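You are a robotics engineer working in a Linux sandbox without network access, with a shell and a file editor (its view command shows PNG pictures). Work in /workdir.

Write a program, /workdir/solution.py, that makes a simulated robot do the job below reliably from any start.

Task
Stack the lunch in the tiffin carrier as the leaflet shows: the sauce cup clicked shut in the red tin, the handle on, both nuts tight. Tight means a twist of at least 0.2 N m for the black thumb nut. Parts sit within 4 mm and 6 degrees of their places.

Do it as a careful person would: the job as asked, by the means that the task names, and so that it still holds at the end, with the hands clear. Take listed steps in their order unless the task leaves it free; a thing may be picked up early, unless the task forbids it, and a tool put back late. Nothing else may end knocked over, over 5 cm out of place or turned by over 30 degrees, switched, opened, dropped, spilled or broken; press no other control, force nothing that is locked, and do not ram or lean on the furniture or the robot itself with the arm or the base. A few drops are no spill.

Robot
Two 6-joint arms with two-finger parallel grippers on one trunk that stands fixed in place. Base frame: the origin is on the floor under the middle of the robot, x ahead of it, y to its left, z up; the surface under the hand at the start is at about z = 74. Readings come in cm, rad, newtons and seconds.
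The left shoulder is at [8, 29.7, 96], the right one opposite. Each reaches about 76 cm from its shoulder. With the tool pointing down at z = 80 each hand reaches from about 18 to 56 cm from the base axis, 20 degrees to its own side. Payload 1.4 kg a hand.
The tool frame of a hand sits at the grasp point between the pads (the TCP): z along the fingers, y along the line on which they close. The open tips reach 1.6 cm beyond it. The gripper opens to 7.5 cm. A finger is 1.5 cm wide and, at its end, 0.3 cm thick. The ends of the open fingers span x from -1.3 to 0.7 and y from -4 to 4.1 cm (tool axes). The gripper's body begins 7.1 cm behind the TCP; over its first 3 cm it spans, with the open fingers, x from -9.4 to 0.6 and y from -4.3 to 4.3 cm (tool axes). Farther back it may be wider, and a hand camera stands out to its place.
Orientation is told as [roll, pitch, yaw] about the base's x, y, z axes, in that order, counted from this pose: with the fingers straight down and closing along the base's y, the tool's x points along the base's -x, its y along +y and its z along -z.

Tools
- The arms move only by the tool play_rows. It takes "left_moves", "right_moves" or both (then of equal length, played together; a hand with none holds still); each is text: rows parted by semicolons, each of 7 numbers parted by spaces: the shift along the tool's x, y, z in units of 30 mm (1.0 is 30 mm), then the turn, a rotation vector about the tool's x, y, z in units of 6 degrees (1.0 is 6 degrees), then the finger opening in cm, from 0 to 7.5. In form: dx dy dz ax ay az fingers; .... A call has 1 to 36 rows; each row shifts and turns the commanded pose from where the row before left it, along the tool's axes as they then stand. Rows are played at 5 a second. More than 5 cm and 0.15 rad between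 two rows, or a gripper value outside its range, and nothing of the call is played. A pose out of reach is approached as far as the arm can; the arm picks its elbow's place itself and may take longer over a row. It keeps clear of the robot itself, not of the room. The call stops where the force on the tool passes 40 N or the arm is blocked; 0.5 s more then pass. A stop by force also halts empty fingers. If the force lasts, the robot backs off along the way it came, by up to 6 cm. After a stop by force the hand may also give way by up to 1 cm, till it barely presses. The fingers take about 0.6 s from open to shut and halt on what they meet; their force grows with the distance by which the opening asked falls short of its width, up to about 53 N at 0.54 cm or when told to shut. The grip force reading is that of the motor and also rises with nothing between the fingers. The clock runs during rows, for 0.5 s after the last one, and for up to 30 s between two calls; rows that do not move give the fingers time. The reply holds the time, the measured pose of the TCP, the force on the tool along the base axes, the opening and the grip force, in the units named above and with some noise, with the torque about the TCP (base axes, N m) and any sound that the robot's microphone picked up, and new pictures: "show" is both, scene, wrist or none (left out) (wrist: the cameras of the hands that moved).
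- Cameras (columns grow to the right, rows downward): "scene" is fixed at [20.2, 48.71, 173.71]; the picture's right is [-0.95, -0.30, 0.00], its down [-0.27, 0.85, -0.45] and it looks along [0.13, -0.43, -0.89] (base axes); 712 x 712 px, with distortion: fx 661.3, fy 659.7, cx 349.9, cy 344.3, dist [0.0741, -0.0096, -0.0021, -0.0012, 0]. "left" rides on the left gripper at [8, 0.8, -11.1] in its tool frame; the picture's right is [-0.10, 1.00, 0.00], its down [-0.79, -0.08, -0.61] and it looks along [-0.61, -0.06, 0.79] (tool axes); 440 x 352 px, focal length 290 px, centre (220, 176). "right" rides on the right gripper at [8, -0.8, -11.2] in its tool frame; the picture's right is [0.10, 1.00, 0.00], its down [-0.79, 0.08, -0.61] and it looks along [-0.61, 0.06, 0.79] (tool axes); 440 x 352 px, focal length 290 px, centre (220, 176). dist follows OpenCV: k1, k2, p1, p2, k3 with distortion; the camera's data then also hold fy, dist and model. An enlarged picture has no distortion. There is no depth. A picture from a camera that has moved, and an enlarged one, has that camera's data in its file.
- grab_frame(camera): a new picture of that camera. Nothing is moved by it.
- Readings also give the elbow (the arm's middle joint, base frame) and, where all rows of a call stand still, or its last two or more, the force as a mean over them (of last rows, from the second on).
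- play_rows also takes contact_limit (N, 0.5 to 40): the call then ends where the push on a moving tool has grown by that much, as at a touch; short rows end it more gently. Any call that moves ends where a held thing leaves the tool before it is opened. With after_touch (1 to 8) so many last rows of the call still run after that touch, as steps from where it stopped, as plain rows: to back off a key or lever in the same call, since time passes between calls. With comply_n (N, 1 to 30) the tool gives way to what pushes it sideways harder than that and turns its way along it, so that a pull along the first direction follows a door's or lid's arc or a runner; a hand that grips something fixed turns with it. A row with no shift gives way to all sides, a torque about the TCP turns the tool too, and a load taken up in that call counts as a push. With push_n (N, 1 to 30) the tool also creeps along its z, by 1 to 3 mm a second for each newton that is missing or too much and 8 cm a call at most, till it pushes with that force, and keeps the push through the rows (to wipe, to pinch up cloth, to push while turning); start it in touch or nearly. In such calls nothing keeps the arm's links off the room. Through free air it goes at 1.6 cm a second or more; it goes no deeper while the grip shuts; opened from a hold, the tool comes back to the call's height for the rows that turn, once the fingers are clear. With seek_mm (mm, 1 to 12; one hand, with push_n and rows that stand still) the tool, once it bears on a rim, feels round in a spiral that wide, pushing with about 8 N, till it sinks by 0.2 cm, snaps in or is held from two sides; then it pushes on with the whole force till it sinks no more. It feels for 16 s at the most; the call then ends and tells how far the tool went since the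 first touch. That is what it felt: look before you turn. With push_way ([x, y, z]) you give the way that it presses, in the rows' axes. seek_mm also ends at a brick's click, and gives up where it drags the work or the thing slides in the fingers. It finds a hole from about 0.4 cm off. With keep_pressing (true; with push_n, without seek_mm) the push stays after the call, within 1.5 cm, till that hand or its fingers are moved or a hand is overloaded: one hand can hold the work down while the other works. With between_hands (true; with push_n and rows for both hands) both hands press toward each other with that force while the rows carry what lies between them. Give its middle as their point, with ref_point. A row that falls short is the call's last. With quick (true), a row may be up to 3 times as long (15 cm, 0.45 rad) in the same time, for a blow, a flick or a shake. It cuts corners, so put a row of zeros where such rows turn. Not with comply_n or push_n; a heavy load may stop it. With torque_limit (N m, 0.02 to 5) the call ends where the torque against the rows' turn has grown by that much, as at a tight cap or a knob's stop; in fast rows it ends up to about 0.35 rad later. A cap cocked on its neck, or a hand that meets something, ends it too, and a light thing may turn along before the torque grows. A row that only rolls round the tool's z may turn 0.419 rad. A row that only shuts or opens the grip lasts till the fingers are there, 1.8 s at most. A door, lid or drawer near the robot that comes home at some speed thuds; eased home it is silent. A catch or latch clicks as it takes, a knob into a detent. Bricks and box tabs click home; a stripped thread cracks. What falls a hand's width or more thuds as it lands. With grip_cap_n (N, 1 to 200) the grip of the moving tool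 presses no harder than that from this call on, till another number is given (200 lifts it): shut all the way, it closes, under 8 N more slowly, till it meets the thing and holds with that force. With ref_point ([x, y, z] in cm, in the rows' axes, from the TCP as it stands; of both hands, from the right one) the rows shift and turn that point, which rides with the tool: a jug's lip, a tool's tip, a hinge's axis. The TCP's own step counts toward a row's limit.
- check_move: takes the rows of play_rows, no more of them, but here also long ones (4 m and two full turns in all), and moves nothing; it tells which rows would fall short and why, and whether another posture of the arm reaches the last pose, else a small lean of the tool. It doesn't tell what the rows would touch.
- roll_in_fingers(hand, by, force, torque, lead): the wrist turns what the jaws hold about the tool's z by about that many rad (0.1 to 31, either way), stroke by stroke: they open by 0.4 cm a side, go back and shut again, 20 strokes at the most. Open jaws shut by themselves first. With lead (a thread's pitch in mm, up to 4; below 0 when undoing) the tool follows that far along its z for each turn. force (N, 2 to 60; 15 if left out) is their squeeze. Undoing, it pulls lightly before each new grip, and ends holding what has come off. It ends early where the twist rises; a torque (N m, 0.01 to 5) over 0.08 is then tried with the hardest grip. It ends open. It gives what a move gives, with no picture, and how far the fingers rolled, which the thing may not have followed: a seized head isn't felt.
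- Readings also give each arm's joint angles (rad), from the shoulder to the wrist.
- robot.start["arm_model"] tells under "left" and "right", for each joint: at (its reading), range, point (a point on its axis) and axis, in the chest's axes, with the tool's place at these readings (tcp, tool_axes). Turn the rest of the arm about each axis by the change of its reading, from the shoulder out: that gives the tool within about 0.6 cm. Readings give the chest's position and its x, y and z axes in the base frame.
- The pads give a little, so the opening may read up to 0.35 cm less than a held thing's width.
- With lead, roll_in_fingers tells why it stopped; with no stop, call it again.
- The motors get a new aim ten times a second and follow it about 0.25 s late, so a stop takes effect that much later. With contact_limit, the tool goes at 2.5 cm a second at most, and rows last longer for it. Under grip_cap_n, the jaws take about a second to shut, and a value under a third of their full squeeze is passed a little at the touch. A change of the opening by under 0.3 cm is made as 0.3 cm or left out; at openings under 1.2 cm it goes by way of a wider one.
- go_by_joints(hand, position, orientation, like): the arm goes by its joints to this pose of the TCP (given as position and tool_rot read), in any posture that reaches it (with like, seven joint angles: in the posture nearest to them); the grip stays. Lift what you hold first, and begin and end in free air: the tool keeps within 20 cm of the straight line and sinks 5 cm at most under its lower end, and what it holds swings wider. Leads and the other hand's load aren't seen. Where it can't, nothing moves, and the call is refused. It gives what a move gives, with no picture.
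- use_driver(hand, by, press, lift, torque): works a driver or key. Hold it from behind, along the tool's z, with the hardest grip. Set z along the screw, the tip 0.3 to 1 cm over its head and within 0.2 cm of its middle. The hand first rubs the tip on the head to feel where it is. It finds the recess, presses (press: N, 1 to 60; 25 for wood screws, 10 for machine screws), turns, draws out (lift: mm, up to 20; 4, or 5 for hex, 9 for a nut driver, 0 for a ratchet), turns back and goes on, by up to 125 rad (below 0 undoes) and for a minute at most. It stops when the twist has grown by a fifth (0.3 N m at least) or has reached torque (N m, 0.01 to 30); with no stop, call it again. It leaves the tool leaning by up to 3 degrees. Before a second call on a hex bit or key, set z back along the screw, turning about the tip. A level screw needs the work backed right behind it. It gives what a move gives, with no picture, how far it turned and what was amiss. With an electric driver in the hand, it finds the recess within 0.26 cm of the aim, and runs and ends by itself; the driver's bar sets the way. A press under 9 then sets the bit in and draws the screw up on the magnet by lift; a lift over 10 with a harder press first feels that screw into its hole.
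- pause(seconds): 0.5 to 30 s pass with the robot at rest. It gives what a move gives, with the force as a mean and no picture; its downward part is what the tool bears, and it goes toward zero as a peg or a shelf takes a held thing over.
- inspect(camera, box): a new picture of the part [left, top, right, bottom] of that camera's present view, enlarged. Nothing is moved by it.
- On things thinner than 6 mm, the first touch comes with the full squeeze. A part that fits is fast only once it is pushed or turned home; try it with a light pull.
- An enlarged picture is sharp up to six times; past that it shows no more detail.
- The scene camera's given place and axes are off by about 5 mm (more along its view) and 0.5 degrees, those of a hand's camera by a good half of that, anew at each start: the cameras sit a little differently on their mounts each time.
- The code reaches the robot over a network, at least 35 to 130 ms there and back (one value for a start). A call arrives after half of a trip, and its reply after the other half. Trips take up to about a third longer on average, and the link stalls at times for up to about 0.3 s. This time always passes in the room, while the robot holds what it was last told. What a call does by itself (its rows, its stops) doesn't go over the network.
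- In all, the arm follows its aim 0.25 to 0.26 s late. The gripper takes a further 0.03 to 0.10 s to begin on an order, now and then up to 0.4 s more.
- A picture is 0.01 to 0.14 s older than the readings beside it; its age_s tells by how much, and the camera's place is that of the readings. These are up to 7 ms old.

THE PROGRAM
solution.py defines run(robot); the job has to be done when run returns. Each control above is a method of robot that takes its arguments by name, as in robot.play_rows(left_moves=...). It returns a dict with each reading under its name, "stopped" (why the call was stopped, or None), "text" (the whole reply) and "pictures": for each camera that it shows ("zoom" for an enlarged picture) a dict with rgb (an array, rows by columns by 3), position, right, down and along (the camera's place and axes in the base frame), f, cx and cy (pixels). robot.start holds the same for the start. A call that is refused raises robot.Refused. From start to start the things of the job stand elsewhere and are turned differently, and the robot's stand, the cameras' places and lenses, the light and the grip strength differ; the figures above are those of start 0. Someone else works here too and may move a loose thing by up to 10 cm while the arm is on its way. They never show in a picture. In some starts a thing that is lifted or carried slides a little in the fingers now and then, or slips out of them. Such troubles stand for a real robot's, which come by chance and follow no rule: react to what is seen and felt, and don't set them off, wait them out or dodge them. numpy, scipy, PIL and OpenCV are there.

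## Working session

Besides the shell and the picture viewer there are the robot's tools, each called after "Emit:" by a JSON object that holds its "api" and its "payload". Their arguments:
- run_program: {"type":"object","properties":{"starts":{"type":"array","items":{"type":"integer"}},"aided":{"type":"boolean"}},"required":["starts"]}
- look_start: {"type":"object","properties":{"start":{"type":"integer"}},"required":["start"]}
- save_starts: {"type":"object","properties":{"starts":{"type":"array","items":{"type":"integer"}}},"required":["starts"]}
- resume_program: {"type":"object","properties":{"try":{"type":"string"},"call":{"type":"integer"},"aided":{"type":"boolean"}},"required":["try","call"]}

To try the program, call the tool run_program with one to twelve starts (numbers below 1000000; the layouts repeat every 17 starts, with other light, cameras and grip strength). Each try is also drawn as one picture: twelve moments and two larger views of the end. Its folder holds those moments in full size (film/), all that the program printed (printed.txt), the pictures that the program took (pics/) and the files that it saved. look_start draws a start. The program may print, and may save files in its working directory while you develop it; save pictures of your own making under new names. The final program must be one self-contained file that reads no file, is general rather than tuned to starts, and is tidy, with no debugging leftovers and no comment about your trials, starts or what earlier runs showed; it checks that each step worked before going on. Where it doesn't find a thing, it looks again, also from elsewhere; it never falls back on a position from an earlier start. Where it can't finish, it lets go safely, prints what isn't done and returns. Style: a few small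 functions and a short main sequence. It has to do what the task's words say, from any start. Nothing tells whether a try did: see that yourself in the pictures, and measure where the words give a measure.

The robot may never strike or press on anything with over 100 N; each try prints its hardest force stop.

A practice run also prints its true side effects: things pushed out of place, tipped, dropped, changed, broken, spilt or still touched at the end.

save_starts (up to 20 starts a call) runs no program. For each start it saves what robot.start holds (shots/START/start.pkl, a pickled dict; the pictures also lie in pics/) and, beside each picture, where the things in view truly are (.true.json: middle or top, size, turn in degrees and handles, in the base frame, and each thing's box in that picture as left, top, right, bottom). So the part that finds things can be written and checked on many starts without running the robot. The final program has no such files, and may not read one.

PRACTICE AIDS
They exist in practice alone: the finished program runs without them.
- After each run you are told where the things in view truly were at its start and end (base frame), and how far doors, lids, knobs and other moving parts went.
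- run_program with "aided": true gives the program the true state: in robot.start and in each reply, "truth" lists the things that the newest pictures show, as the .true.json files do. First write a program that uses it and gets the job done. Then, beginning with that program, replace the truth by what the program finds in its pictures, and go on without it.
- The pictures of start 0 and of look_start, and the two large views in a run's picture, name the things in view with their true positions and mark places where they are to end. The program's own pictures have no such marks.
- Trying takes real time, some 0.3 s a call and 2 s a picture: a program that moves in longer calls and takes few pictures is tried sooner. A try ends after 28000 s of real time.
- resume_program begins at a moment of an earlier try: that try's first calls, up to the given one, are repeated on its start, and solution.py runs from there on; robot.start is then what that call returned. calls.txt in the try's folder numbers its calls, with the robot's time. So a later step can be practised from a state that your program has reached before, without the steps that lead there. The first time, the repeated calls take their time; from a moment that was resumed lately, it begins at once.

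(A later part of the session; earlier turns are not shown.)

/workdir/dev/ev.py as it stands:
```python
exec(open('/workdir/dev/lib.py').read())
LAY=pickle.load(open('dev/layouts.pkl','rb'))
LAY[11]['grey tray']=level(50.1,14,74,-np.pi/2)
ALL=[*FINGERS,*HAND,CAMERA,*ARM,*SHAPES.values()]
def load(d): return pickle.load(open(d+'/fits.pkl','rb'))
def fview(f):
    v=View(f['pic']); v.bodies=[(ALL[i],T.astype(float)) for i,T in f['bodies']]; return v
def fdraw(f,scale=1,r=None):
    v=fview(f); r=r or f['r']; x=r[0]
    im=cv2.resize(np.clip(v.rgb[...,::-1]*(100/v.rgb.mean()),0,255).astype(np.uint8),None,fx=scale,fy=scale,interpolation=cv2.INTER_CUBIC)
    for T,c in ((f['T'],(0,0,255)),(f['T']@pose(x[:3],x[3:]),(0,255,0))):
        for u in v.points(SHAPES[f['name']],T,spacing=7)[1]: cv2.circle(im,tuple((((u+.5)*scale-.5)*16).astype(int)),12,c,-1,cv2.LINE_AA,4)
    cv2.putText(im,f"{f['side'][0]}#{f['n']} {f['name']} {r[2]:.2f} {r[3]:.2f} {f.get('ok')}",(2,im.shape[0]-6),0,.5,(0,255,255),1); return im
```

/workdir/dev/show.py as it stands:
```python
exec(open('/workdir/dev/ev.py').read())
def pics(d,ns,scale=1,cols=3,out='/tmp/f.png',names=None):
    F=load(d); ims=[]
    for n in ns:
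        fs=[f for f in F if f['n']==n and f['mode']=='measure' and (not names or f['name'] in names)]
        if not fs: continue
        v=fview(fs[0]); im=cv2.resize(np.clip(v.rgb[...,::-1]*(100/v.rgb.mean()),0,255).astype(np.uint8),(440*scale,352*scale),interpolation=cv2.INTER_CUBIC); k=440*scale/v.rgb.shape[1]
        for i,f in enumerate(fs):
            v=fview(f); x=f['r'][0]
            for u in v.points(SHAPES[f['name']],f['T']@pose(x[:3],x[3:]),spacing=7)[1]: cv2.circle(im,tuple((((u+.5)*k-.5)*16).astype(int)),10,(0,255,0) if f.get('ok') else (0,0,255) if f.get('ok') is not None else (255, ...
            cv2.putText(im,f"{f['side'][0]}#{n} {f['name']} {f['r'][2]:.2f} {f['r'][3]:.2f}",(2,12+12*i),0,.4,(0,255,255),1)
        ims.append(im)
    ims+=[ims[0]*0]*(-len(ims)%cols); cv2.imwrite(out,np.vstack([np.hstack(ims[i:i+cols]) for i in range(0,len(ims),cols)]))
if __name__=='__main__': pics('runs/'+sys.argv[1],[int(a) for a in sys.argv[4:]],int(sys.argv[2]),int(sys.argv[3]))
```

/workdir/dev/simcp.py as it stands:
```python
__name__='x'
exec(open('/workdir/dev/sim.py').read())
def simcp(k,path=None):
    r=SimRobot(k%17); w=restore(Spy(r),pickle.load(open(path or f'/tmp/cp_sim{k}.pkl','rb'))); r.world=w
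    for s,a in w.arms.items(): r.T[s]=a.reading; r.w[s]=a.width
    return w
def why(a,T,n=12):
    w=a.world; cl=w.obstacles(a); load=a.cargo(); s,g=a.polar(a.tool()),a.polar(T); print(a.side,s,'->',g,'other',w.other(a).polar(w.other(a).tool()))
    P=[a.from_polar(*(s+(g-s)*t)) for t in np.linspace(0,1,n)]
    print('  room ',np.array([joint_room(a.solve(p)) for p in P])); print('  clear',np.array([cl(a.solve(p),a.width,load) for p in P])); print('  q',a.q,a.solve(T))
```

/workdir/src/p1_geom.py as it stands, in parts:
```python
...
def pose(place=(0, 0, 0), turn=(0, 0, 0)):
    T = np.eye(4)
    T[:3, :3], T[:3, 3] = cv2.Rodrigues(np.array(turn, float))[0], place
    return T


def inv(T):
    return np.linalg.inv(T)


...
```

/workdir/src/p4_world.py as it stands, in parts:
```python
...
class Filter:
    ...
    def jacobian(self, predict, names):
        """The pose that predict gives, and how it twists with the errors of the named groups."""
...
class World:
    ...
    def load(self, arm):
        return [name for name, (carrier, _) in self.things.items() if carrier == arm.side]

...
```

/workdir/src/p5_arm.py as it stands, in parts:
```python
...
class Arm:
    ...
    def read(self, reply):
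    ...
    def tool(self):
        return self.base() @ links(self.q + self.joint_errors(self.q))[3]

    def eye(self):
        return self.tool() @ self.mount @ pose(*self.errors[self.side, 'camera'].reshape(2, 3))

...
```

Emit:
{"api": "run_program", "payload": {"starts": [51,52,53,54,55,56,58,59,60,61,66,67], "aided": true}}

```text
start 51: the program ran to its end; ended at 1007 s after 571 calls; force stops 0; side effects: tiffin tray a is still touched; tiffin nut0 is still touched; picture: runs/013_start51/film.png
truly, at the start (base frame, cm): tiffin frame middle [44.3, -5.1, 83.6], turned -159.0 degrees; yellow rice tin middle [32.2, 19.7, 76.9], turned -93.0 degrees; green adobo tin middle [46.2, 19.0, 76.9], turned -93.0 degrees; red sauce tin middle [29.9, -41.8, 76.9], turned -88.0 degrees; sauce cup middle [30.0, 35.5, 75.8], turned 30.0 degrees; tiffin lid middle [45.0, -44.1, 75.9], turned -34.0 degrees; carrying handle middle [36.3, -27.5, 78.5], turned 2.0 degrees; sauce cup lid middle [38.8, 32.9, 74.9], turned 87.0 degrees; black thumb nut middle [44.3, 36.0, 75.2], turned 97.0 degrees; black thumb nut middle [52.2, 29.7, 75.2], turned -87.0 degrees; grey tray middle [39.4, 23.4, 74.7], turned -93.0 degrees; brown tray middle [36.8, -37.5, 75.0], turned -88.0 degrees
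truly, at the end (base frame, cm): tiffin frame middle [37.6, -11.1, 83.6], turned -8.0 degrees; yellow rice tin middle [37.7, -11.2, 77.1], turned -8.0 degrees; green adobo tin middle [37.6, -11.2, 81.7], turned 172.0 degrees; red sauce tin middle [37.6, -11.1, 86.3], turned 172.0 degrees; sauce cup middle [37.6, -11.2, 85.9], turned -67.0 degrees; tiffin lid middle [37.6, -11.2, 89.7], turned 79.0 degrees; carrying handle middle [37.6, -11.0, 92.5], turned -8.0 degrees; sauce cup lid middle [37.6, -11.2, 87.1], turned 50.0 degrees; black thumb nut middle [25.0, 13.8, 95.8], turned -179.0 degrees; black thumb nut middle [49.9, 4.5, 75.9], turned -36.0 degrees; grey tray middle [33.4, 8.9, 81.1], turned -60.0 degrees; brown tray middle [36.8, -37.5, 75.0], turned -88.0 degrees
TROUBLE the frame is not where it was
cpu 148 calls 571

start 52: the program ran to its end; ended at 1135 s after 635 calls; force stops 0; side effects: tiffin nut0 is still touched; picture: runs/013_start52/film.png
truly, at the start (base frame, cm): tiffin frame middle [47.2, 0.1, 83.6], turned 179.0 degrees; yellow rice tin middle [36.9, 25.8, 76.9], turned -89.0 degrees; green adobo tin middle [50.9, 26.0, 76.9], turned -89.0 degrees; red sauce tin middle [36.8, -33.0, 76.9], turned -93.0 degrees; sauce cup middle [36.5, 41.9, 75.8], turned 104.0 degrees; tiffin lid middle [51.2, -38.3, 75.9], turned -32.0 degrees; carrying handle middle [44.5, -19.4, 78.5], turned -3.0 degrees; sauce cup lid middle [42.7, 39.4, 74.9], turned 91.0 degrees; black thumb nut middle [48.5, 39.5, 75.2], turned 91.0 degrees; black thumb nut middle [53.4, 38.2, 75.2], turned 157.0 degrees; brown tray middle [44.0, -29.4, 75.0], turned -93.0 degrees; grey tray middle [43.9, 29.9, 74.7], turned -89.0 degrees
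truly, at the end (base frame, cm): tiffin frame middle [33.7, 0.4, 83.6], turned 92.0 degrees; yellow rice tin middle [33.7, 0.3, 77.1], turned -88.0 degrees; green adobo tin middle [33.6, 0.4, 81.7], turned -88.0 degrees; red sauce tin middle [33.6, 0.3, 86.3], turned 92.0 degrees; sauce cup middle [33.6, 0.2, 85.9], turned -74.0 degrees; tiffin lid middle [33.6, 0.4, 89.7], turned 30.0 degrees; carrying handle middle [33.6, 0.6, 92.5], turned 92.0 degrees; sauce cup lid middle [33.6, 0.2, 87.1], turned 79.0 degrees; black thumb nut middle [33.4, 7.4, 94.5], turned 78.0 degrees; black thumb nut middle [53.4, 38.2, 75.2], turned 157.0 degrees; grey tray middle [43.9, 29.9, 74.7], turned -89.0 degrees; leaflet middle [72.9, 4.0, 87.3], turned -89.0 degrees; brown tray middle [44.0, -29.4, 75.0], turned -93.0 degrees
cpu 182 calls 635

start 53: the program ran to its end; ended at 368 s after 232 calls; force stops 0; side effects: tiffin adobo is still touched; picture: runs/013_start53/film.png
truly, at the start (base frame, cm): tiffin frame middle [47.7, -17.1, 83.6], turned 77.0 degrees; yellow rice tin middle [39.0, 9.2, 76.9], turned -83.0 degrees; green adobo tin middle [52.9, 10.9, 76.9], turned -83.0 degrees; red sauce tin middle [38.0, -51.9, 76.9], turned -87.0 degrees; sauce cup middle [35.3, 22.3, 75.8], turned 97.0 degrees; tiffin lid middle [52.4, -50.6, 75.9], turned 103.0 degrees; carrying handle middle [42.2, -37.6, 78.5], turned 13.0 degrees; sauce cup lid middle [43.3, 23.3, 74.9], turned 97.0 degrees; black thumb nut middle [49.0, 24.0, 75.2], turned 97.0 degrees; black thumb nut middle [55.3, 25.3, 75.2], turned 124.0 degrees; brown tray middle [44.5, -47.3, 75.0], turned -77.0 degrees; grey tray middle [45.4, 14.0, 74.7], turned -83.0 degrees
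truly, at the end (base frame, cm): tiffin frame middle [32.9, -12.3, 83.6], turned 151.0 degrees; yellow rice tin middle [32.9, -12.5, 77.1], turned 151.0 degrees; green adobo tin middle [32.9, -12.5, 92.5], turned 151.0 degrees; red sauce tin middle [38.0, -51.9, 76.9], turned -87.0 degrees; sauce cup middle [35.3, 22.3, 75.8], turned 97.0 degrees; tiffin lid middle [52.4, -50.6, 75.9], turned 103.0 degrees; carrying handle middle [42.2, -37.6, 78.5], turned 13.0 degrees; sauce cup lid middle [43.3, 23.3, 74.9], turned 97.0 degrees; black thumb nut middle [49.0, 24.0, 75.2], turned 97.0 degrees; black thumb nut middle [55.3, 25.3, 75.2], turned 124.0 degrees; grey tray middle [45.4, 14.0, 74.7], turned -83.0 degrees; leaflet middle [74.8, -8.3, 87.3], turned -92.0 degrees; brown tray middle [44.5, -47.3, 75.0], turned -77.0 degrees
TROUBLE the green tin missed a rod
cpu 61 calls 232

start 54: the program ran to its end; ended at 1070 s after 588 calls; force stops 0; side effects: tiffin nut0 is still touched; picture: runs/013_start54/film.png
truly, at the start (base frame, cm): tiffin frame middle [37.0, -18.9, 83.6], turned 68.0 degrees; yellow rice tin middle [30.4, 5.3, 76.9], turned -88.0 degrees; green adobo tin middle [44.4, 5.8, 76.9], turned -88.0 degrees; red sauce tin middle [31.8, -56.9, 76.9], turned -103.0 degrees; sauce cup middle [27.9, 18.8, 75.8], turned 92.0 degrees; tiffin lid middle [46.2, -57.6, 75.9], turned -171.0 degrees; carrying handle middle [41.7, -44.7, 78.5], turned -13.0 degrees; sauce cup lid middle [35.9, 19.0, 74.9], turned 92.0 degrees; black thumb nut middle [41.7, 19.3, 75.2], turned 92.0 degrees; black thumb nut middle [46.2, 18.1, 75.2], turned -47.0 degrees; grey tray middle [37.2, 9.6, 74.7], turned -88.0 degrees; leaflet middle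 [70.7, -21.0, 87.3], turned -92.0 degrees; brown tray middle [39.5, -54.5, 75.0], turned -103.0 degrees
truly, at the end (base frame, cm): tiffin frame middle [32.9, -15.4, 83.6], turned 164.0 degrees; yellow rice tin middle [33.0, -15.4, 77.1], turned 165.0 degrees; green adobo tin middle [32.9, -15.5, 81.7], turned 164.0 degrees; red sauce tin middle [33.0, -15.4, 86.3], turned -16.0 degrees; sauce cup middle [33.1, -15.4, 85.9], turned 1.0 degrees; tiffin lid middle [32.9, -15.4, 89.7], turned -127.0 degrees; carrying handle middle [32.7, -15.3, 92.5], turned -16.0 degrees; sauce cup lid middle [33.1, -15.4, 87.1], turned 1.0 degrees; black thumb nut middle [26.2, -13.6, 94.5], turned -132.0 degrees; black thumb nut middle [46.2, 18.1, 75.2], turned -47.0 degrees; grey tray middle [37.2, 9.6, 74.7], turned -88.0 degrees
cpu 170 calls 588

start 55: the program ran to its end; ended at 1031 s after 605 calls; force stops 0; side effects: tiffin nut0 is still touched; picture: runs/013_start55/film.png
truly, at the start (base frame, cm): tiffin frame middle [34.9, -14.7, 83.6], turned -49.0 degrees; yellow rice tin middle [30.3, 11.0, 76.9], turned -90.0 degrees; green adobo tin middle [44.3, 11.0, 76.9], turned -90.0 degrees; red sauce tin middle [34.4, -52.2, 76.9], turned -94.0 degrees; sauce cup middle [28.3, 24.5, 75.8], turned 90.0 degrees; tiffin lid middle [48.4, -54.1, 75.9], turned 86.0 degrees; carrying handle middle [42.3, -38.7, 78.5], turned -4.0 degrees; sauce cup lid middle [36.3, 24.5, 74.9], turned 90.0 degrees; black thumb nut middle [42.1, 24.5, 75.2], turned 90.0 degrees; black thumb nut middle [47.6, 24.5, 75.2], turned 90.0 degrees; grey tray middle [37.3, 15.0, 74.7], turned -90.0 degrees; leaflet middle [72.3, -23.8, 87.3], turned -81.0 degrees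; brown tray middle [41.7, -48.7, 75.0], turned -94.0 degrees
truly, at the end (base frame, cm): tiffin frame middle [32.8, -9.5, 83.6], turned -44.0 degrees; yellow rice tin middle [32.8, -9.5, 77.1], turned -44.0 degrees; green adobo tin middle [32.8, -9.6, 81.7], turned -44.0 degrees; red sauce tin middle [32.7, -9.6, 86.3], turned -44.0 degrees; sauce cup middle [32.8, -9.6, 85.9], turned -59.0 degrees; tiffin lid middle [32.7, -9.7, 89.7], turned 162.0 degrees; carrying handle middle [32.7, -9.5, 92.5], turned 136.0 degrees; sauce cup lid middle [32.8, -9.6, 87.1], turned -30.0 degrees; black thumb nut middle [27.8, -4.5, 94.4], turned -120.0 degrees; black thumb nut middle [47.6, 24.5, 75.2], turned 90.0 degrees; grey tray middle [37.3, 15.0, 74.7], turned -90.0 degrees
cpu 144 calls 605

start 56: the program ran to its end; ended at 314 s after 154 calls; force stops 0; side effects: none; picture: runs/013_start56/film.png
truly, at the start (base frame, cm): tiffin frame middle [44.8, -23.1, 83.6], turned -85.0 degrees; yellow rice tin middle [38.9, 2.8, 76.9], turned -91.0 degrees; green adobo tin middle [52.9, 2.7, 76.9], turned -91.0 degrees; red sauce tin middle [41.6, -55.8, 76.9], turned -84.0 degrees; sauce cup middle [37.1, 16.3, 75.8], turned 89.0 degrees; tiffin lid middle [55.2, -52.8, 75.9], turned 173.0 degrees; carrying handle middle [47.1, -41.1, 78.5], turned 6.0 degrees; sauce cup lid middle [45.1, 16.2, 74.9], turned 89.0 degrees; black thumb nut middle [50.9, 16.2, 75.2], turned 89.0 degrees; black thumb nut middle [56.4, 16.1, 75.2], turned 89.0 degrees; brown tray middle [48.2, -51.0, 75.0], turned -84.0 degrees
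truly, at the end (base frame, cm): tiffin frame middle [36.3, -17.9, 83.6], turned -44.0 degrees; yellow rice tin middle [36.4, -17.9, 77.1], turned 136.0 degrees; green adobo tin middle [52.3, 2.1, 76.9], turned -90.0 degrees; red sauce tin middle [41.6, -55.8, 76.9], turned -84.0 degrees; sauce cup middle [37.1, 16.3, 75.8], turned 89.0 degrees; tiffin lid middle [55.2, -52.8, 75.9], turned 173.0 degrees; carrying handle middle [47.1, -41.1, 78.5], turned 6.0 degrees; sauce cup lid middle [45.1, 16.2, 74.9], turned 89.0 degrees; black thumb nut middle [50.9, 16.2, 75.2], turned 89.0 degrees; black thumb nut middle [56.4, 16.1, 75.2], turned 89.0 degrees; grey tray middle [46.0, 6.7, 74.7], turned -91.0 degrees; leaflet middle [80.2, -12.8, 87.3], turned -93.0 degrees
TROUBLE the green tin has slipped
cpu 52 calls 154

start 58: the program ran to its end; ended at 271 s after 144 calls; force stops 0; side effects: tiffin rice is still touched; picture: runs/013_start58/film.png
truly, at the start (base frame, cm): tiffin frame middle [39.4, -0.4, 83.6], turned -93.0 degrees; yellow rice tin middle [28.9, 23.0, 76.9], turned -91.0 degrees; green adobo tin middle [42.9, 22.8, 76.9], turned -91.0 degrees; red sauce tin middle [31.4, -34.6, 76.9], turned -93.0 degrees; sauce cup middle [27.1, 36.5, 75.8], turned 89.0 degrees; tiffin lid middle [45.7, -33.7, 75.9], turned -107.0 degrees; carrying handle middle [39.1, -21.0, 78.5], turned -3.0 degrees; sauce cup lid middle [35.1, 36.4, 74.9], turned 89.0 degrees; black thumb nut middle [40.9, 36.3, 75.2], turned 89.0 degrees; black thumb nut middle [47.8, 38.1, 75.2], turned 83.0 degrees; brown tray middle [38.6, -31.0, 75.0], turned -93.0 degrees; grey tray middle [35.9, 26.9, 74.7], turned -91.0 degrees
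truly, at the end (base frame, cm): tiffin frame middle [32.9, 1.2, 83.6], turned -106.0 degrees; yellow rice tin middle [32.9, 1.1, 92.0], turned -106.0 degrees; green adobo tin middle [42.9, 22.8, 76.9], turned -91.0 degrees; red sauce tin middle [31.4, -34.6, 76.9], turned -93.0 degrees; sauce cup middle [27.1, 36.5, 75.8], turned 89.0 degrees; tiffin lid middle [45.7, -33.7, 75.9], turned -107.0 degrees; carrying handle middle [39.1, -21.0, 78.5], turned -3.0 degrees; sauce cup lid middle [35.1, 36.4, 74.9], turned 89.0 degrees; black thumb nut middle [40.9, 36.3, 75.2], turned 89.0 degrees; black thumb nut middle [47.8, 38.1, 75.2], turned 83.0 degrees; grey tray middle [35.9, 26.9, 74.7], turned -91.0 degrees; leaflet middle [70.1, 4.5, 87.3], turned -79.0 degrees; brown tray middle [38.6, -31.0, 75.0], turned -93.0 degrees
TROUBLE the yellow tin missed a rod
cpu 54 calls 144

start 59: the program ran to its end; ended at 668 s after 329 calls; force stops 0; side effects: tiffin top is still touched; picture: runs/013_start59/film.png
truly, at the start (base frame, cm): tiffin frame middle [48.4, -13.8, 83.6], turned 120.0 degrees; yellow rice tin middle [37.4, 16.6, 76.9], turned -91.0 degrees; green adobo tin middle [51.4, 16.4, 76.9], turned -91.0 degrees; red sauce tin middle [35.7, -45.8, 76.9], turned -97.0 degrees; sauce cup middle [35.5, 30.1, 75.8], turned 89.0 degrees; tiffin lid middle [50.1, -43.4, 75.9], turned -180.0 degrees; carrying handle middle [44.4, -32.8, 78.5], turned -7.0 degrees; sauce cup lid middle [43.6, 32.0, 74.9], turned -4.0 degrees; black thumb nut middle [49.3, 31.6, 75.2], turned -29.0 degrees; black thumb nut middle [56.3, 29.0, 75.2], turned -167.0 degrees; brown tray middle [43.2, -42.8, 75.0], turned -97.0 degrees; grey tray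 middle [44.4, 20.5, 74.7], turned -91.0 degrees
truly, at the end (base frame, cm): tiffin frame middle [32.9, -3.5, 83.6], turned 127.0 degrees; yellow rice tin middle [33.0, -3.5, 77.1], turned -53.0 degrees; green adobo tin middle [32.9, -3.5, 81.7], turned 127.0 degrees; red sauce tin middle [33.4, -4.2, 93.7], turned 117.0 degrees; sauce cup middle [35.5, 30.1, 75.8], turned 89.0 degrees; tiffin lid middle [50.1, -43.4, 75.9], turned -180.0 degrees; carrying handle middle [44.4, -32.8, 78.5], turned -7.0 degrees; sauce cup lid middle [43.5, 32.0, 74.9], turned -4.0 degrees; black thumb nut middle [49.3, 31.6, 75.2], turned -29.0 degrees; black thumb nut middle [56.3, 29.0, 75.2], turned -167.0 degrees; grey tray middle [44.4, 20.5, 74.7], turned -91.0 degrees; brown tray middle [43.2, -42.8, 75.0], turned -97.0 degrees
TROUBLE the red tin could not be lined up
cpu 139 calls 329

start 60: the program ran to its end; ended at 1176 s after 652 calls; force stops 0; side effects: tiffin nut0 is still touched; picture: runs/013_start60/film.png
truly, at the start (base frame, cm): tiffin frame middle [53.0, -6.7, 83.6], turned 6.0 degrees; yellow rice tin middle [39.4, 18.5, 76.9], turned -91.0 degrees; green adobo tin middle [53.4, 18.3, 76.9], turned -91.0 degrees; red sauce tin middle [44.0, -43.8, 76.9], turned -84.0 degrees; sauce cup middle [38.3, 33.1, 75.8], turned -81.0 degrees; tiffin lid middle [58.9, -46.1, 75.9], turned 172.0 degrees; carrying handle middle [49.5, -29.1, 78.5], turned 6.0 degrees; sauce cup lid middle [45.6, 31.9, 74.9], turned 89.0 degrees; black thumb nut middle [51.8, 34.2, 75.2], turned 40.0 degrees; black thumb nut middle [57.0, 33.3, 75.2], turned 50.0 degrees; grey tray middle [46.4, 22.4, 74.7], turned -91.0 degrees; brown tray middle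 [50.6, -39.0, 75.0], turned -84.0 degrees
truly, at the end (base frame, cm): tiffin frame middle [37.9, -13.9, 83.6], turned -58.0 degrees; yellow rice tin middle [38.0, -13.9, 77.1], turned 122.0 degrees; green adobo tin middle [38.0, -14.0, 81.7], turned -58.0 degrees; red sauce tin middle [38.0, -14.0, 86.3], turned -58.0 degrees; sauce cup middle [38.1, -14.1, 85.9], turned 153.0 degrees; tiffin lid middle [38.0, -14.0, 89.7], turned -126.0 degrees; carrying handle middle [37.8, -13.9, 92.5], turned -58.0 degrees; sauce cup lid middle [38.1, -14.1, 87.1], turned -11.0 degrees; black thumb nut middle [41.6, -19.9, 94.3], turned 25.0 degrees; black thumb nut middle [57.0, 33.3, 75.2], turned 50.0 degrees; brown tray middle [50.6, -39.0, 75.0], turned -84.0 degrees; leaflet middle [80.9, -6.6, 87.3], turned -87.0 degrees
cpu 178 calls 652

start 61: the program ran to its end; ended at 450 s after 262 calls; force stops 0; side effects: tiffin adobo is still touched; picture: runs/013_start61/film.png
truly, at the start (base frame, cm): tiffin frame middle [50.2, -2.5, 83.6], turned -41.0 degrees; yellow rice tin middle [35.4, 21.5, 76.9], turned -95.0 degrees; green adobo tin middle [49.3, 20.1, 76.9], turned -95.0 degrees; red sauce tin middle [35.3, -42.5, 76.9], turned -88.0 degrees; sauce cup middle [32.4, 35.0, 75.8], turned 108.0 degrees; tiffin lid middle [49.0, -40.6, 75.9], turned 90.0 degrees; carrying handle middle [42.1, -25.6, 78.5], turned 0.0 degrees; sauce cup lid middle [45.9, 33.5, 74.9], turned 139.0 degrees; black thumb nut middle [51.7, 31.5, 75.2], turned 169.0 degrees; black thumb nut middle [56.5, 33.2, 75.2], turned -70.0 degrees; brown tray middle [42.0, -35.6, 75.0], turned -90.0 degrees; grey tray middle [42.7, 24.8, 74.7], turned -95.0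 degrees
truly, at the end (base frame, cm): tiffin frame middle [32.4, 2.0, 83.6], turned -110.0 degrees; yellow rice tin middle [32.3, 2.1, 77.1], turned -111.0 degrees; green adobo tin middle [32.0, 2.3, 91.1], turned -105.0 degrees; red sauce tin middle [35.3, -42.5, 76.9], turned -88.0 degrees; sauce cup middle [32.4, 35.0, 75.8], turned 108.0 degrees; tiffin lid middle [49.0, -40.6, 75.9], turned 90.0 degrees; carrying handle middle [42.1, -25.6, 78.5], turned 0.0 degrees; sauce cup lid middle [45.9, 33.5, 74.9], turned 139.0 degrees; black thumb nut middle [51.7, 31.5, 75.2], turned 169.0 degrees; black thumb nut middle [56.5, 33.2, 75.2], turned -70.0 degrees; grey tray middle [42.7, 24.8, 74.7], turned -95.0 degrees; brown tray middle [42.0, -35.6, 75.0], turned -90.0 degrees; leaflet middle [76.5, -17.4, 87.3], turned -93.0 degrees
TROUBLE the green tin missed a rod
cpu 84 calls 262

start 66: the program ran to its end; ended at 969 s after 561 calls; force stops 0; side effects: tiffin tray a is still touched; tiffin nut1 is still touched; picture: runs/013_start66/film.png
truly, at the start (base frame, cm): tiffin frame middle [29.2, -8.1, 83.6], turned 115.0 degrees; yellow rice tin middle [28.5, 19.8, 76.9], turned -94.0 degrees; green adobo tin middle [41.8, 19.7, 76.9], turned -87.0 degrees; red sauce tin middle [25.3, -42.2, 76.9], turned -90.0 degrees; sauce cup middle [25.8, 33.1, 75.8], turned 102.0 degrees; tiffin lid middle [40.6, -37.8, 75.9], turned -110.0 degrees; carrying handle middle [32.4, -28.2, 78.5], turned 0.0 degrees; sauce cup lid middle [33.2, 32.9, 74.9], turned 93.0 degrees; black thumb nut middle [39.0, 33.1, 75.2], turned 93.0 degrees; black thumb nut middle [47.0, 34.5, 75.2], turned -69.0 degrees; brown tray middle [32.3, -38.2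, 75.0], turned -90.0 degrees; grey tray middle [34.6, 23.4, 74.7], turned -87.0 degrees
truly, at the end (base frame, cm): tiffin frame middle [26.9, -12.5, 83.6], turned 164.0 degrees; yellow rice tin middle [26.8, -12.5, 77.1], turned -16.0 degrees; green adobo tin middle [26.9, -12.6, 81.7], turned -16.0 degrees; red sauce tin middle [26.9, -12.6, 86.3], turned 164.0 degrees; sauce cup middle [26.8, -12.6, 85.9], turned -16.0 degrees; tiffin lid middle [26.9, -12.5, 89.7], turned -5.0 degrees; carrying handle middle [26.9, -12.5, 92.5], turned -15.0 degrees; sauce cup lid middle [26.8, -12.6, 87.1], turned -27.0 degrees; black thumb nut middle [9.2, 4.6, 72.0], turned 131.0 degrees; black thumb nut middle [24.0, 13.6, 96.6], turned -88.0 degrees; grey tray middle [23.6, 11.9, 80.8], turned -108.0 degrees; brown tray middle [32.3, -38.2, 75.0], turned -90.0 degrees
TROUBLE the frame is not where it was
cpu 142 calls 561

start 67: the program ran to its end; ended at 164 s after 88 calls; force stops 1, the hardest at 48 N; side effects: tiffin rice is still touched; picture: runs/013_start67/film.png
truly, at the start (base frame, cm): tiffin frame middle [48.1, -1.5, 83.6], turned -102.0 degrees; yellow rice tin middle [37.9, 23.3, 76.9], turned -81.0 degrees; green adobo tin middle [51.7, 25.5, 76.9], turned -81.0 degrees; red sauce tin middle [38.8, -35.6, 76.9], turned -96.0 degrees; sauce cup middle [35.1, 35.4, 75.8], turned 117.0 degrees; tiffin lid middle [52.7, -37.9, 75.9], turned 84.0 degrees; carrying handle middle [47.2, -22.3, 78.5], turned -6.0 degrees; sauce cup lid middle [41.7, 37.6, 74.9], turned 99.0 degrees; black thumb nut middle [47.4, 38.5, 75.2], turned 99.0 degrees; black thumb nut middle [51.9, 37.6, 75.2], turned 80.0 degrees; grey tray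 middle [44.2, 28.3, 74.7], turned -81.0 degrees; brown tray middle [46.2, -32.3, 75.0], turned -96.0 degrees
truly, at the end (base frame, cm): tiffin frame middle [33.2, -0.6, 83.6], turned -90.0 degrees; yellow rice tin middle [37.9, 23.3, 76.9], turned -81.0 degrees; green adobo tin middle [51.8, 25.5, 76.9], turned -81.0 degrees; red sauce tin middle [38.8, -35.6, 76.9], turned -96.0 degrees; sauce cup middle [35.1, 35.4, 75.8], turned 117.0 degrees; tiffin lid middle [52.7, -37.9, 75.9], turned 84.0 degrees; carrying handle middle [47.2, -22.3, 78.5], turned -6.0 degrees; sauce cup lid middle [41.7, 37.6, 74.9], turned 99.0 degrees; black thumb nut middle [47.4, 38.5, 75.2], turned 99.0 degrees; black thumb nut middle [51.9, 37.6, 75.2], turned 80.0 degrees; grey tray middle [44.2, 28.3, 74.7], turned -81.0 degrees; brown tray middle [46.2, -32.3, 75.0], turned -96.0 degrees
TROUBLE the fingers met something at the yellow tin
cpu 35 calls 88
```

```bash
cd /workdir; tail -22 runs/013_start67/log.txt | cut -c1-190; echo; tail -32 runs/013_start58/log.txt | cut -c1-190
```

```text
  70 > let_go right frame [34.  0. 74.]/90 8.500
  72    move r by [0.  0.  8.5] err [-0.04 -0.15 -0.03] [ 0.1 -0.5  0.1] F [-0.1, -0.2, -2.5] w 3.06
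  74   watch right (frame) -> True
  75     see r#42 frame True hits 0.81 share 0.89 x [0.05 0.42 0.08] [ 0.1 -0.2  0.6]
  76 TRUTH [('tiffin frame', [33.2, -0.6, 83.6], [74.0, 93.2], -90.0, 0)]
  76 frame est [33.63 -0.02 74.01]/91
  76 CHECKPOINT yellow
  76 > seat_part yellow tin
  76 > fetch yellow tin
  78   carry_to_seat yellow tin [38.2  23.88 74.43]/100 -> Carry(1.3 left tilt 10)
  78 > take left yellow tin [1.88 5.03 5.03]/-15
  81    move l by [-0.35 -0.04  0.06] err [-0.03  0.06 -0.01] [ 0.1  0.2 -0. ] F [3.1, -1.2, -1.1] w 1.77
  82     see l#43 yellow tin True hits 0.80 share 0.74 x [-0.07 -0.65 -0.08] [-0.2  0.1 -0.1]
  83    move l by [ 0.54 -0.19 -2.53] err [-0.5   0.09  0.18] [ 0.9  0.2 -0.2] F [-4.0, 1.5, 11.4] w 1.77
  84    move l by [ 0.5  -0.09 -0.18] err [-0.46  0.11  0.15] [ 1.2  0.3 -0.3] F [-5.2, 0.8, 16.9] w 1.73
  85    move l by [ 0.46 -0.11 -0.15] err [-0.39  0.21  0.11] [ 1.1  0.2 -0.5] F [-3.3, -1.8, 22.6] w 1.73
  86    move l by [ 0.39 -0.21 -0.11] err [-0.44  0.07  0.07] [ 1.3  0.3 -0.3] F [-6.4, 2.7, 26.3] w 1.73
  87     see l#44 yellow tin True hits 0.85 share 0.67 x [ 0.01 -0.08 -0.17] [ 0.3 -0.1 -0. ]
  88   !! play_rows stopped in row 4 (left hand): the force on the tool passed its limit at 48 N (the readings are from after the stop); the commanded pose is now the measured one []
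  88    move l by [ 0.58 -0.   -1.65] err [-0.6   0.13  1.72] [ 1.2  0.5 -0.8] F [-2.6, -0.5, 15.0] w 1.77
  88 TROUBLE in take: the fingers met something at the yellow tin
  88 CHECKPOINT trouble88

 132     see r#62 frame True hits 0.89 share 0.21 x [-0.02  0.    0.04] [ 0.   0.1 -0. ]
 132     see r#62 yellow tin True hits 0.97 share 0.90 x [ 0.02  0.02 -0.01] [ 0. -0.  0.]
 132     see r#62 second rod True hits 0.96 share 1.00 x [-0.06 -0.01  0.09] [ 0.  0. -0.]
 133     see l#63 yellow tin True hits 0.93 share 0.68 x [0.02 0.01 0.  ] [-0. -0.  0.]
 133   observe left yellow tin -> (True,True)
 133   doubt 0.054
 133   miss yellow tin [32.56  1.04 91.02]/75 -> (0.031,0.009)
 133 > line_up left yellow tin 16.100
 134    move l by [-0.02  0.02 -0.9 ] err [-0.01  0.01 -0.19] [ 0.2  0.1 -0.3] F [6.5, -5.1, -1.0] w 0.36
 135    move l by [ 0.01 -0.01  0.19] err [-0.   -0.   -0.05] [-0.2  0.  -0.2] F [0.9, 0.0, -6.1] w 0.36
 136    move l by [0.   0.   0.05] err [0.05 0.11 0.02] [ 0.   0.1 -0. ] F [-2.0, 2.2, -5.6] w 0.36
 137    move l by [-0.05 -0.11 -0.02] err [-0.09 -0.    0.14] [ 0.1 -0.1  0.1] F [3.9, -4.4, -0.9] w 0.36
 138     see r#64 frame True hits 0.85 share 0.19 x [ 0.01  0.   -0.01] [ 0.  0. -0.]
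 138     see r#64 yellow tin True hits 0.96 share 0.92 x [ 0.01 -0.02 -0.05] [ 0.  -0.1  0.1]
 138     see r#64 second rod True hits 0.90 share 0.73 x [ 0.07  0.01 -0.07] [ 0. -0. -0.]
 139     see l#65 yellow tin True hits 0.95 share 0.67 x [ 0.01 -0.01 -0.01] [ 0.1  0.  -0.1]
 139   observe left yellow tin -> (True,True)
 139   doubt 0.060
 139   miss yellow tin [32.57  1.04 90.12]/75 -> (0.085,0.125)
 140    move l by [ 0.07  0.02 -0.11] err [ 0.04 -0.01 -0.03] [ 0.1 -0.1  0. ] F [2.5, -2.6, -2.0] w 0.36
 141     see r#66 frame True hits 0.84 share 0.20 x [ 0.01  0.01 -0.01] [0. 0. 0.]
 141     see r#66 yellow tin True hits 0.96 share 0.92 x [-0.03  0.04  0.03] [ 0. -0. -0.]
 141     see r#66 second rod True hits 0.97 share 0.68 x [-0.12 -0.01  0.11] [ 0. -0. -0.]
 142     see l#67 yellow tin True hits 0.94 share 0.68 x [0.01 0.01 0.  ] [-0. -0. -0.]
 142   observe left yellow tin -> (True,True)
 142   doubt 0.056
 142   miss yellow tin [32.57  1.04 90.12]/75 -> (0.018,0.024)
 143    move l by [-0.    0.02 -0.48] err [-0.09  0.04 -0.11] [-0.  -0.1  0.1] F [6.3, -3.8, -0.8] w 0.36
 144    move l by [ 0.09 -0.04 -0.49] err [ 0.01 -0.03  0.33] [-0.1 -0.1  0.1] F [0.5, -0.4, -0.4] w 0.36
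 144   lower left yellow tin [15.6 15.  14.2] -> False
 144 TROUBLE in seat_part: the yellow tin missed a rod
 144 CHECKPOINT trouble144
```

View /workdir/runs/013_start51/film.png

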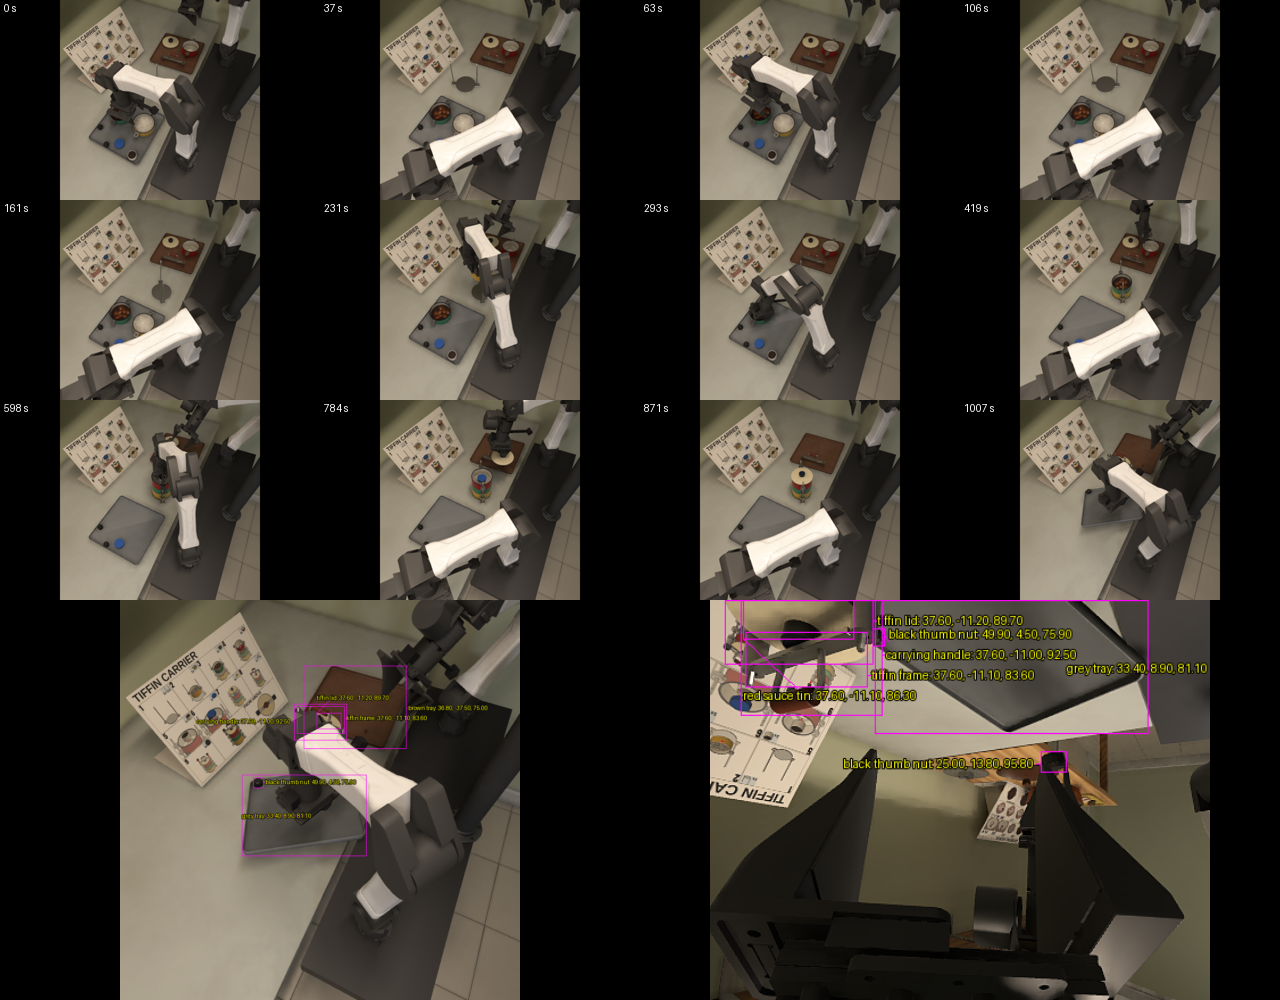

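```bash
cd /workdir && python3 dev/show.py 013_start67 2 2 43 44 && grep -n "yellow" runs/013_start67/log.txt | head -20 | cut -c1-150
```

```text
15:  13 > find yellow tin [40.01 20.   95.99] 25
17:  23     see l#16 yellow tin True hits 0.79 share 0.88 x [ 0.01 -0.04  0.06] [-0.   0.1 -0.1]
19:  24     see l#17 yellow tin True hits 0.83 share 0.89 x [0.   0.01 0.03] [-0. -0.  0.]
20:  26     see l#18 yellow tin True hits 0.87 share 1.00 x [0.71 0.04 0.11] [-0.2  0.   0.1]
23:  28     see l#20 yellow tin True hits 0.89 share 1.00 x [0.03 0.04 0.1 ] [-0. -0. -0.]
25:  30     see l#21 yellow tin True hits 0.85 share 0.69 x [-0.07  0.03  0.16] [ 0.   0.1 -0.1]
29:  32     see l#23 yellow tin True hits 0.87 share 0.69 x [0.01 0.02 0.07] [ 0.   0.1 -0. ]
34:  34     see l#25 yellow tin True hits 0.87 share 0.69 x [0.   0.01 0.05] [0. 0. 0.]
38:  36     see l#26 yellow tin True hits 0.85 share 0.68 x [-0.01 -0.    0.1 ] [ 0.  0. -0.]
42:  38     see l#27 yellow tin True hits 0.91 share 0.47 x [-0.12  0.02  0.06] [-0.   0.  -0.1]
49:  43     see l#30 yellow tin True hits 0.89 share 0.93 x [-0.29  0.15  0.01] [ 0.1  0.1 -0.2]
55:  45     see l#32 yellow tin True hits 0.85 share 0.94 x [0.   0.02 0.04] [-0. -0.  0.]
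60:  47     see l#33 yellow tin True hits 0.86 share 0.70 x [ 0.06 -0.    0.01] [0.  0.  0.1]
66:  49     see l#35 yellow tin True hits 0.87 share 0.70 x [0.   0.   0.01] [0. 0. 0.]
76:  54     see r#38 yellow tin True hits 0.83 share 0.96 x [-0.34  0.34  0.09] [ 0.2 -0.3 -0.1]
100:  76 CHECKPOINT yellow
101:  76 > seat_part yellow tin
102:  76 > fetch yellow tin
103:  78   carry_to_seat yellow tin [38.2  23.88 74.43]/100 -> Carry(1.3 left tilt 10)
104:  78 > take left yellow tin [1.88 5.03 5.03]/-15
```

View /tmp/f.png

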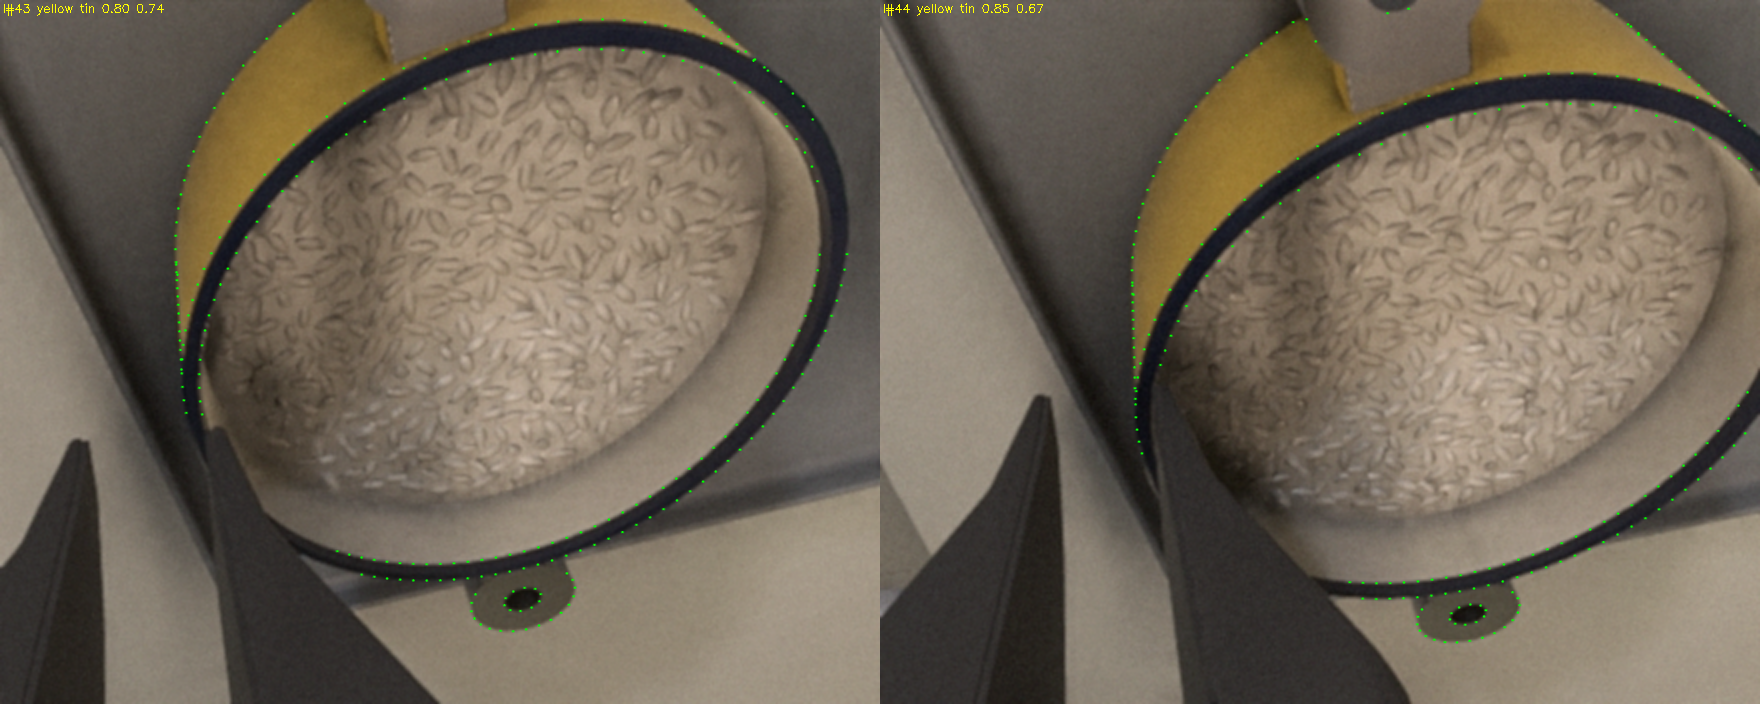

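```bash
cd /workdir && cat > /tmp/d.py <<'E'
exec(open('/workdir/dev/simcp.py').read())
for k in (51,52,54,55,60,66,67):
  for tag in ('yellow','nuts'):
    try: w=simcp(k,f'runs/013_start{k}/cp_{tag}.pkl')
    except FileNotFoundError: continue
    out=[]
    for s,a in w.arms.items():
        T,J=w.errors.jacobian(lambda: inv(a.eye())@a.tool()@pose((0,0,1.6)),a.groups); S=J@w.errors.cov@J.T
        D=inv(inv(a.mount)@pose((0,0,1.6)))@T
        out+=[s[0],D[:3,3],np.sqrt(np.diag(S))[:3]]
    print(k,tag[:3],*out)
E
python3 /tmp/d.py; cat dev/geo.py | head -70
```

```text
51 yel l [-0.23 -0.11  0.09] [0.21 0.2  0.23] r [-0.09 -0.01  0.  ] [0.14 0.15 0.22]
51 nut l [-0.15  0.17  0.42] [0.04 0.05 0.07] r [-0.11 -0.01  0.4 ] [0.03 0.03 0.07]
52 yel l [-0.16  0.08 -0.01] [0.22 0.22 0.24] r [-0.07  0.01  0.03] [0.16 0.18 0.23]
52 nut l [-0.2   0.04 -0.17] [0.03 0.04 0.06] r [-0.09  0.03  0.03] [0.03 0.03 0.07]
54 yel l [-0.17 -0.01  0.06] [0.2  0.17 0.24] r [-0.06 -0.11  0.05] [0.17 0.17 0.23]
54 nut l [-0.44  0.07  0.57] [0.03 0.03 0.08] r [-0.09 -0.12 -0.07] [0.05 0.05 0.07]
55 yel l [-0.02  0.16  0.03] [0.24 0.23 0.23] r [ 0.07  0.03 -0.01] [0.2  0.18 0.21]
55 nut l [-0.26  0.07  0.21] [0.04 0.04 0.07] r [0.03 0.04 0.12] [0.03 0.04 0.06]
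60 yel l [0.09 0.03 0.  ] [0.24 0.24 0.23] r [-0.07 -0.17 -0.15] [0.17 0.18 0.21]
60 nut l [-0.3  -0.16  0.03] [0.04 0.03 0.08] r [-0.21 -0.12  0.21] [0.03 0.04 0.07]
66 yel l [-0.09 -0.02  0.11] [0.2  0.2  0.22] r [-0.06  0.42  0.  ] [0.18 0.19 0.2 ]
66 nut l [-0.3  -0.01  0.27] [0.03 0.04 0.07] r [0.07 0.07 0.11] [0.03 0.04 0.07]
67 yel l [-0.13 -0.16  0.08] [0.2  0.2  0.23] r [0.03 0.08 0.03] [0.2  0.21 0.22]
import sys; sys.path.insert(0,'/workdir/dev')
from kin import *
import cv2, json, pickle
from scipy.optimize import least_squares
from scipy.ndimage import map_coordinates
def loadpic(base):
    p={k:(np.array(v) if isinstance(v,list) else v) for k,v in json.load(open(base+'.json')).items()}
    p['rgb']=cv2.imread(base+'.png')[...,::-1].copy(); return p
def campose(p): return pose(Rot.from_matrix(np.c_[p['right'],p['down'],p['along']]).as_matrix(),p['position'])
def prj(p,M,X):
    Y=X@M[:3,:3].T+M[:3,3]
    return Y[:,:2]/Y[:,2:]*p['f']+[p['cx'],p['cy']]
def circ(x,y,z,r,n=60,a0=0,a1=2*np.pi):
    a=np.linspace(a0,a1,n,endpoint=False)
    return np.c_[x+r*np.cos(a),y+r*np.sin(a),np.full(n,z)],np.c_[-np.sin(a),np.cos(a),0*a]
def seg(a,b,n=20):
    a,b=np.array(a,float),np.array(b,float); t=(np.arange(n)+.5)/n
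    return a+np.outer(t,b-a),np.tile((b-a)/np.linalg.norm(b-a),(n,1))
def sil(x,y,z0,z1,r,c,n=12):
    d=np.array([c[0]-x,c[1]-y]); a=np.arctan2(d[1],d[0]); b=np.arccos(min(r/np.linalg.norm(d),1))
    o=[seg([x+r*np.cos(t),y+r*np.sin(t),z0],[x+r*np.cos(t),y+r*np.sin(t),z1],n) for t in (a-b,a+b)]
    return np.vstack([o[0][0],o[1][0]]),np.vstack([o[0][1],o[1][1]])
def near(x,y,z,r,c,n=40,far=False,w=1.4):
    a=np.arctan2(c[1]-y,c[0]-x)+(np.pi if far else 0); return circ(x,y,z,r,n,a-w,a+w)
def search(p,M,X,Tn,rng):
    if 'lab' not in p: p['lab']=cv2.GaussianBlur(np.sqrt(p['rgb'].astype(np.float32)),(0,0),0.8)
    u=prj(p,M,X); t=prj(p,M,X+.01*Tn)-u; t/=np.linalg.norm(t,axis=1)[:,None]; n=t[:,::-1]*[1,-1]
    s=np.arange(-rng-1,rng+1.01,0.5); P=0
    for o in (-2,-1,0,1,2):
        g=(u[:,None]+n[:,None]*s[None,:,None]+o*t[:,None]).astype(np.float32)
        P=P+cv2.remap(p['lab'],g[...,0],g[...,1],cv2.INTER_LINEAR,borderMode=cv2.BORDER_REPLICATE)
    G=np.linalg.norm(P[:,2:]-P[:,:-2],axis=2)/5; s=s[1:-1]
    k=np.clip(G.argmax(1),1,len(s)-2); i=np.arange(len(k)); a,b,c=G[i,k-1],G[i,k],G[i,k+1]
    d=s[k]+.5*np.clip((a-c)/(2*(a-2*b+c)-1e-9),-.5,.5)
    h,w=p['rgb'].shape[:2]; ok=(u>3).all(1)&(u[:,0]<w-3)&(u[:,1]<h-3)&(b>0.12)&(k>1)&(k<len(s)-2)
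    return u+n*d[:,None],n,ok
def fitgeo(model,par,free,views,out,ranges=(14,9,6,4,3,2.5,2)):
    """views: list of (pic, x,y,z,yaw). per view free x,y,yaw"""
    x=np.r_[[par[k] for k in free],np.zeros(3*len(views))]
    def state(x):
        P=dict(par); P.update(zip(free,x)); o=[]
        for j,(p,a,b,z,yaw) in enumerate(views):
            d=x[len(free)+3*j:][:3]; M=inv(campose(p))@pose(rotv([0,0,np.radians(yaw)+d[2]]),[a+d[0],b+d[1],z])
            E=model(P,inv(M)[:3,3],j); o.append((p,M,np.vstack([e[0] for e in E]),np.vstack([e[1] for e in E])))
        return P,o
    for j in range(len(views)):
        best=None; p,M,X,Tn=state(x)[1][j]; search(p,M,X,Tn,2)
        gx,gy=[cv2.Sobel(p['lab'],cv2.CV_32F,*o) for o in ((1,0),(0,1))]; u=prj(p,M,X); t=prj(p,M,X+.01*Tn)-u; t/=np.linalg.norm(t,axis=1)[:,None]
        h,w=gx.shape[:2]
        for du in range(-80,81,2):
            for dv in range(-80,81,2):
                a=np.clip(u[:,0]+du,0,w-1).astype(int); b=np.clip(u[:,1]+dv,0,h-1).astype(int)
                s=np.sqrt(np.linalg.norm(gx[b,a]*t[:,1:]-gy[b,a]*t[:,:1],axis=1)).sum()
                if best is None or s>best[0]: best=(s,du,dv)
        z=M[2,3]; dC=np.array([best[1],best[2],0])*z/p['f']; C=campose(p); 
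        p['position']=p['position']-C[:3,:3]@dC
    for r in ranges:
        S=[search(*v,r) for v in state(x)[1]]
        def res(y): return np.concatenate([(((prj(p,M,X)-u)*n).sum(1))[ok] for (p,M,X,_),(u,n,ok) in zip(state(y)[1],S)]+[(y-x)*.3])
        x=least_squares(res,x,loss='cauchy',f_scale=max(r/4,.5)).x
    P,o=state(x); print({k:round(float(P[k]),3) for k in free},'med',np.median(np.abs(res(x))).round(2))
    ims=[]
    for p,M,X,_ in o:
        im=np.clip(p['rgb'][...,::-1]*(110/p['rgb'].mean()),0,255).astype(np.uint8).copy()
        for u in prj(p,M,X): cv2.circle(im,tuple((u*16).astype(int)),10,(0,255,0),-1,cv2.LINE_AA,4)
        ims.append(im)
    out+=ims; return P
```

```bash
cd /workdir && python3 - <<'E'
import pickle,cv2,numpy as np
ims=[]
for k in (0,3,5,9):
    s=pickle.load(open(f'shots/{k}/start.pkl','rb'))
    ims.append(np.hstack([s['pictures'][d]['rgb'][...,::-1] for d in ('left','right')]))
im=np.vstack([np.hstack(ims[:2]),np.hstack(ims[2:])]); cv2.imwrite('/tmp/f.png',np.clip((im/255.)**.7*255,0,255).astype(np.uint8))
E
```

```text
(no output)
```

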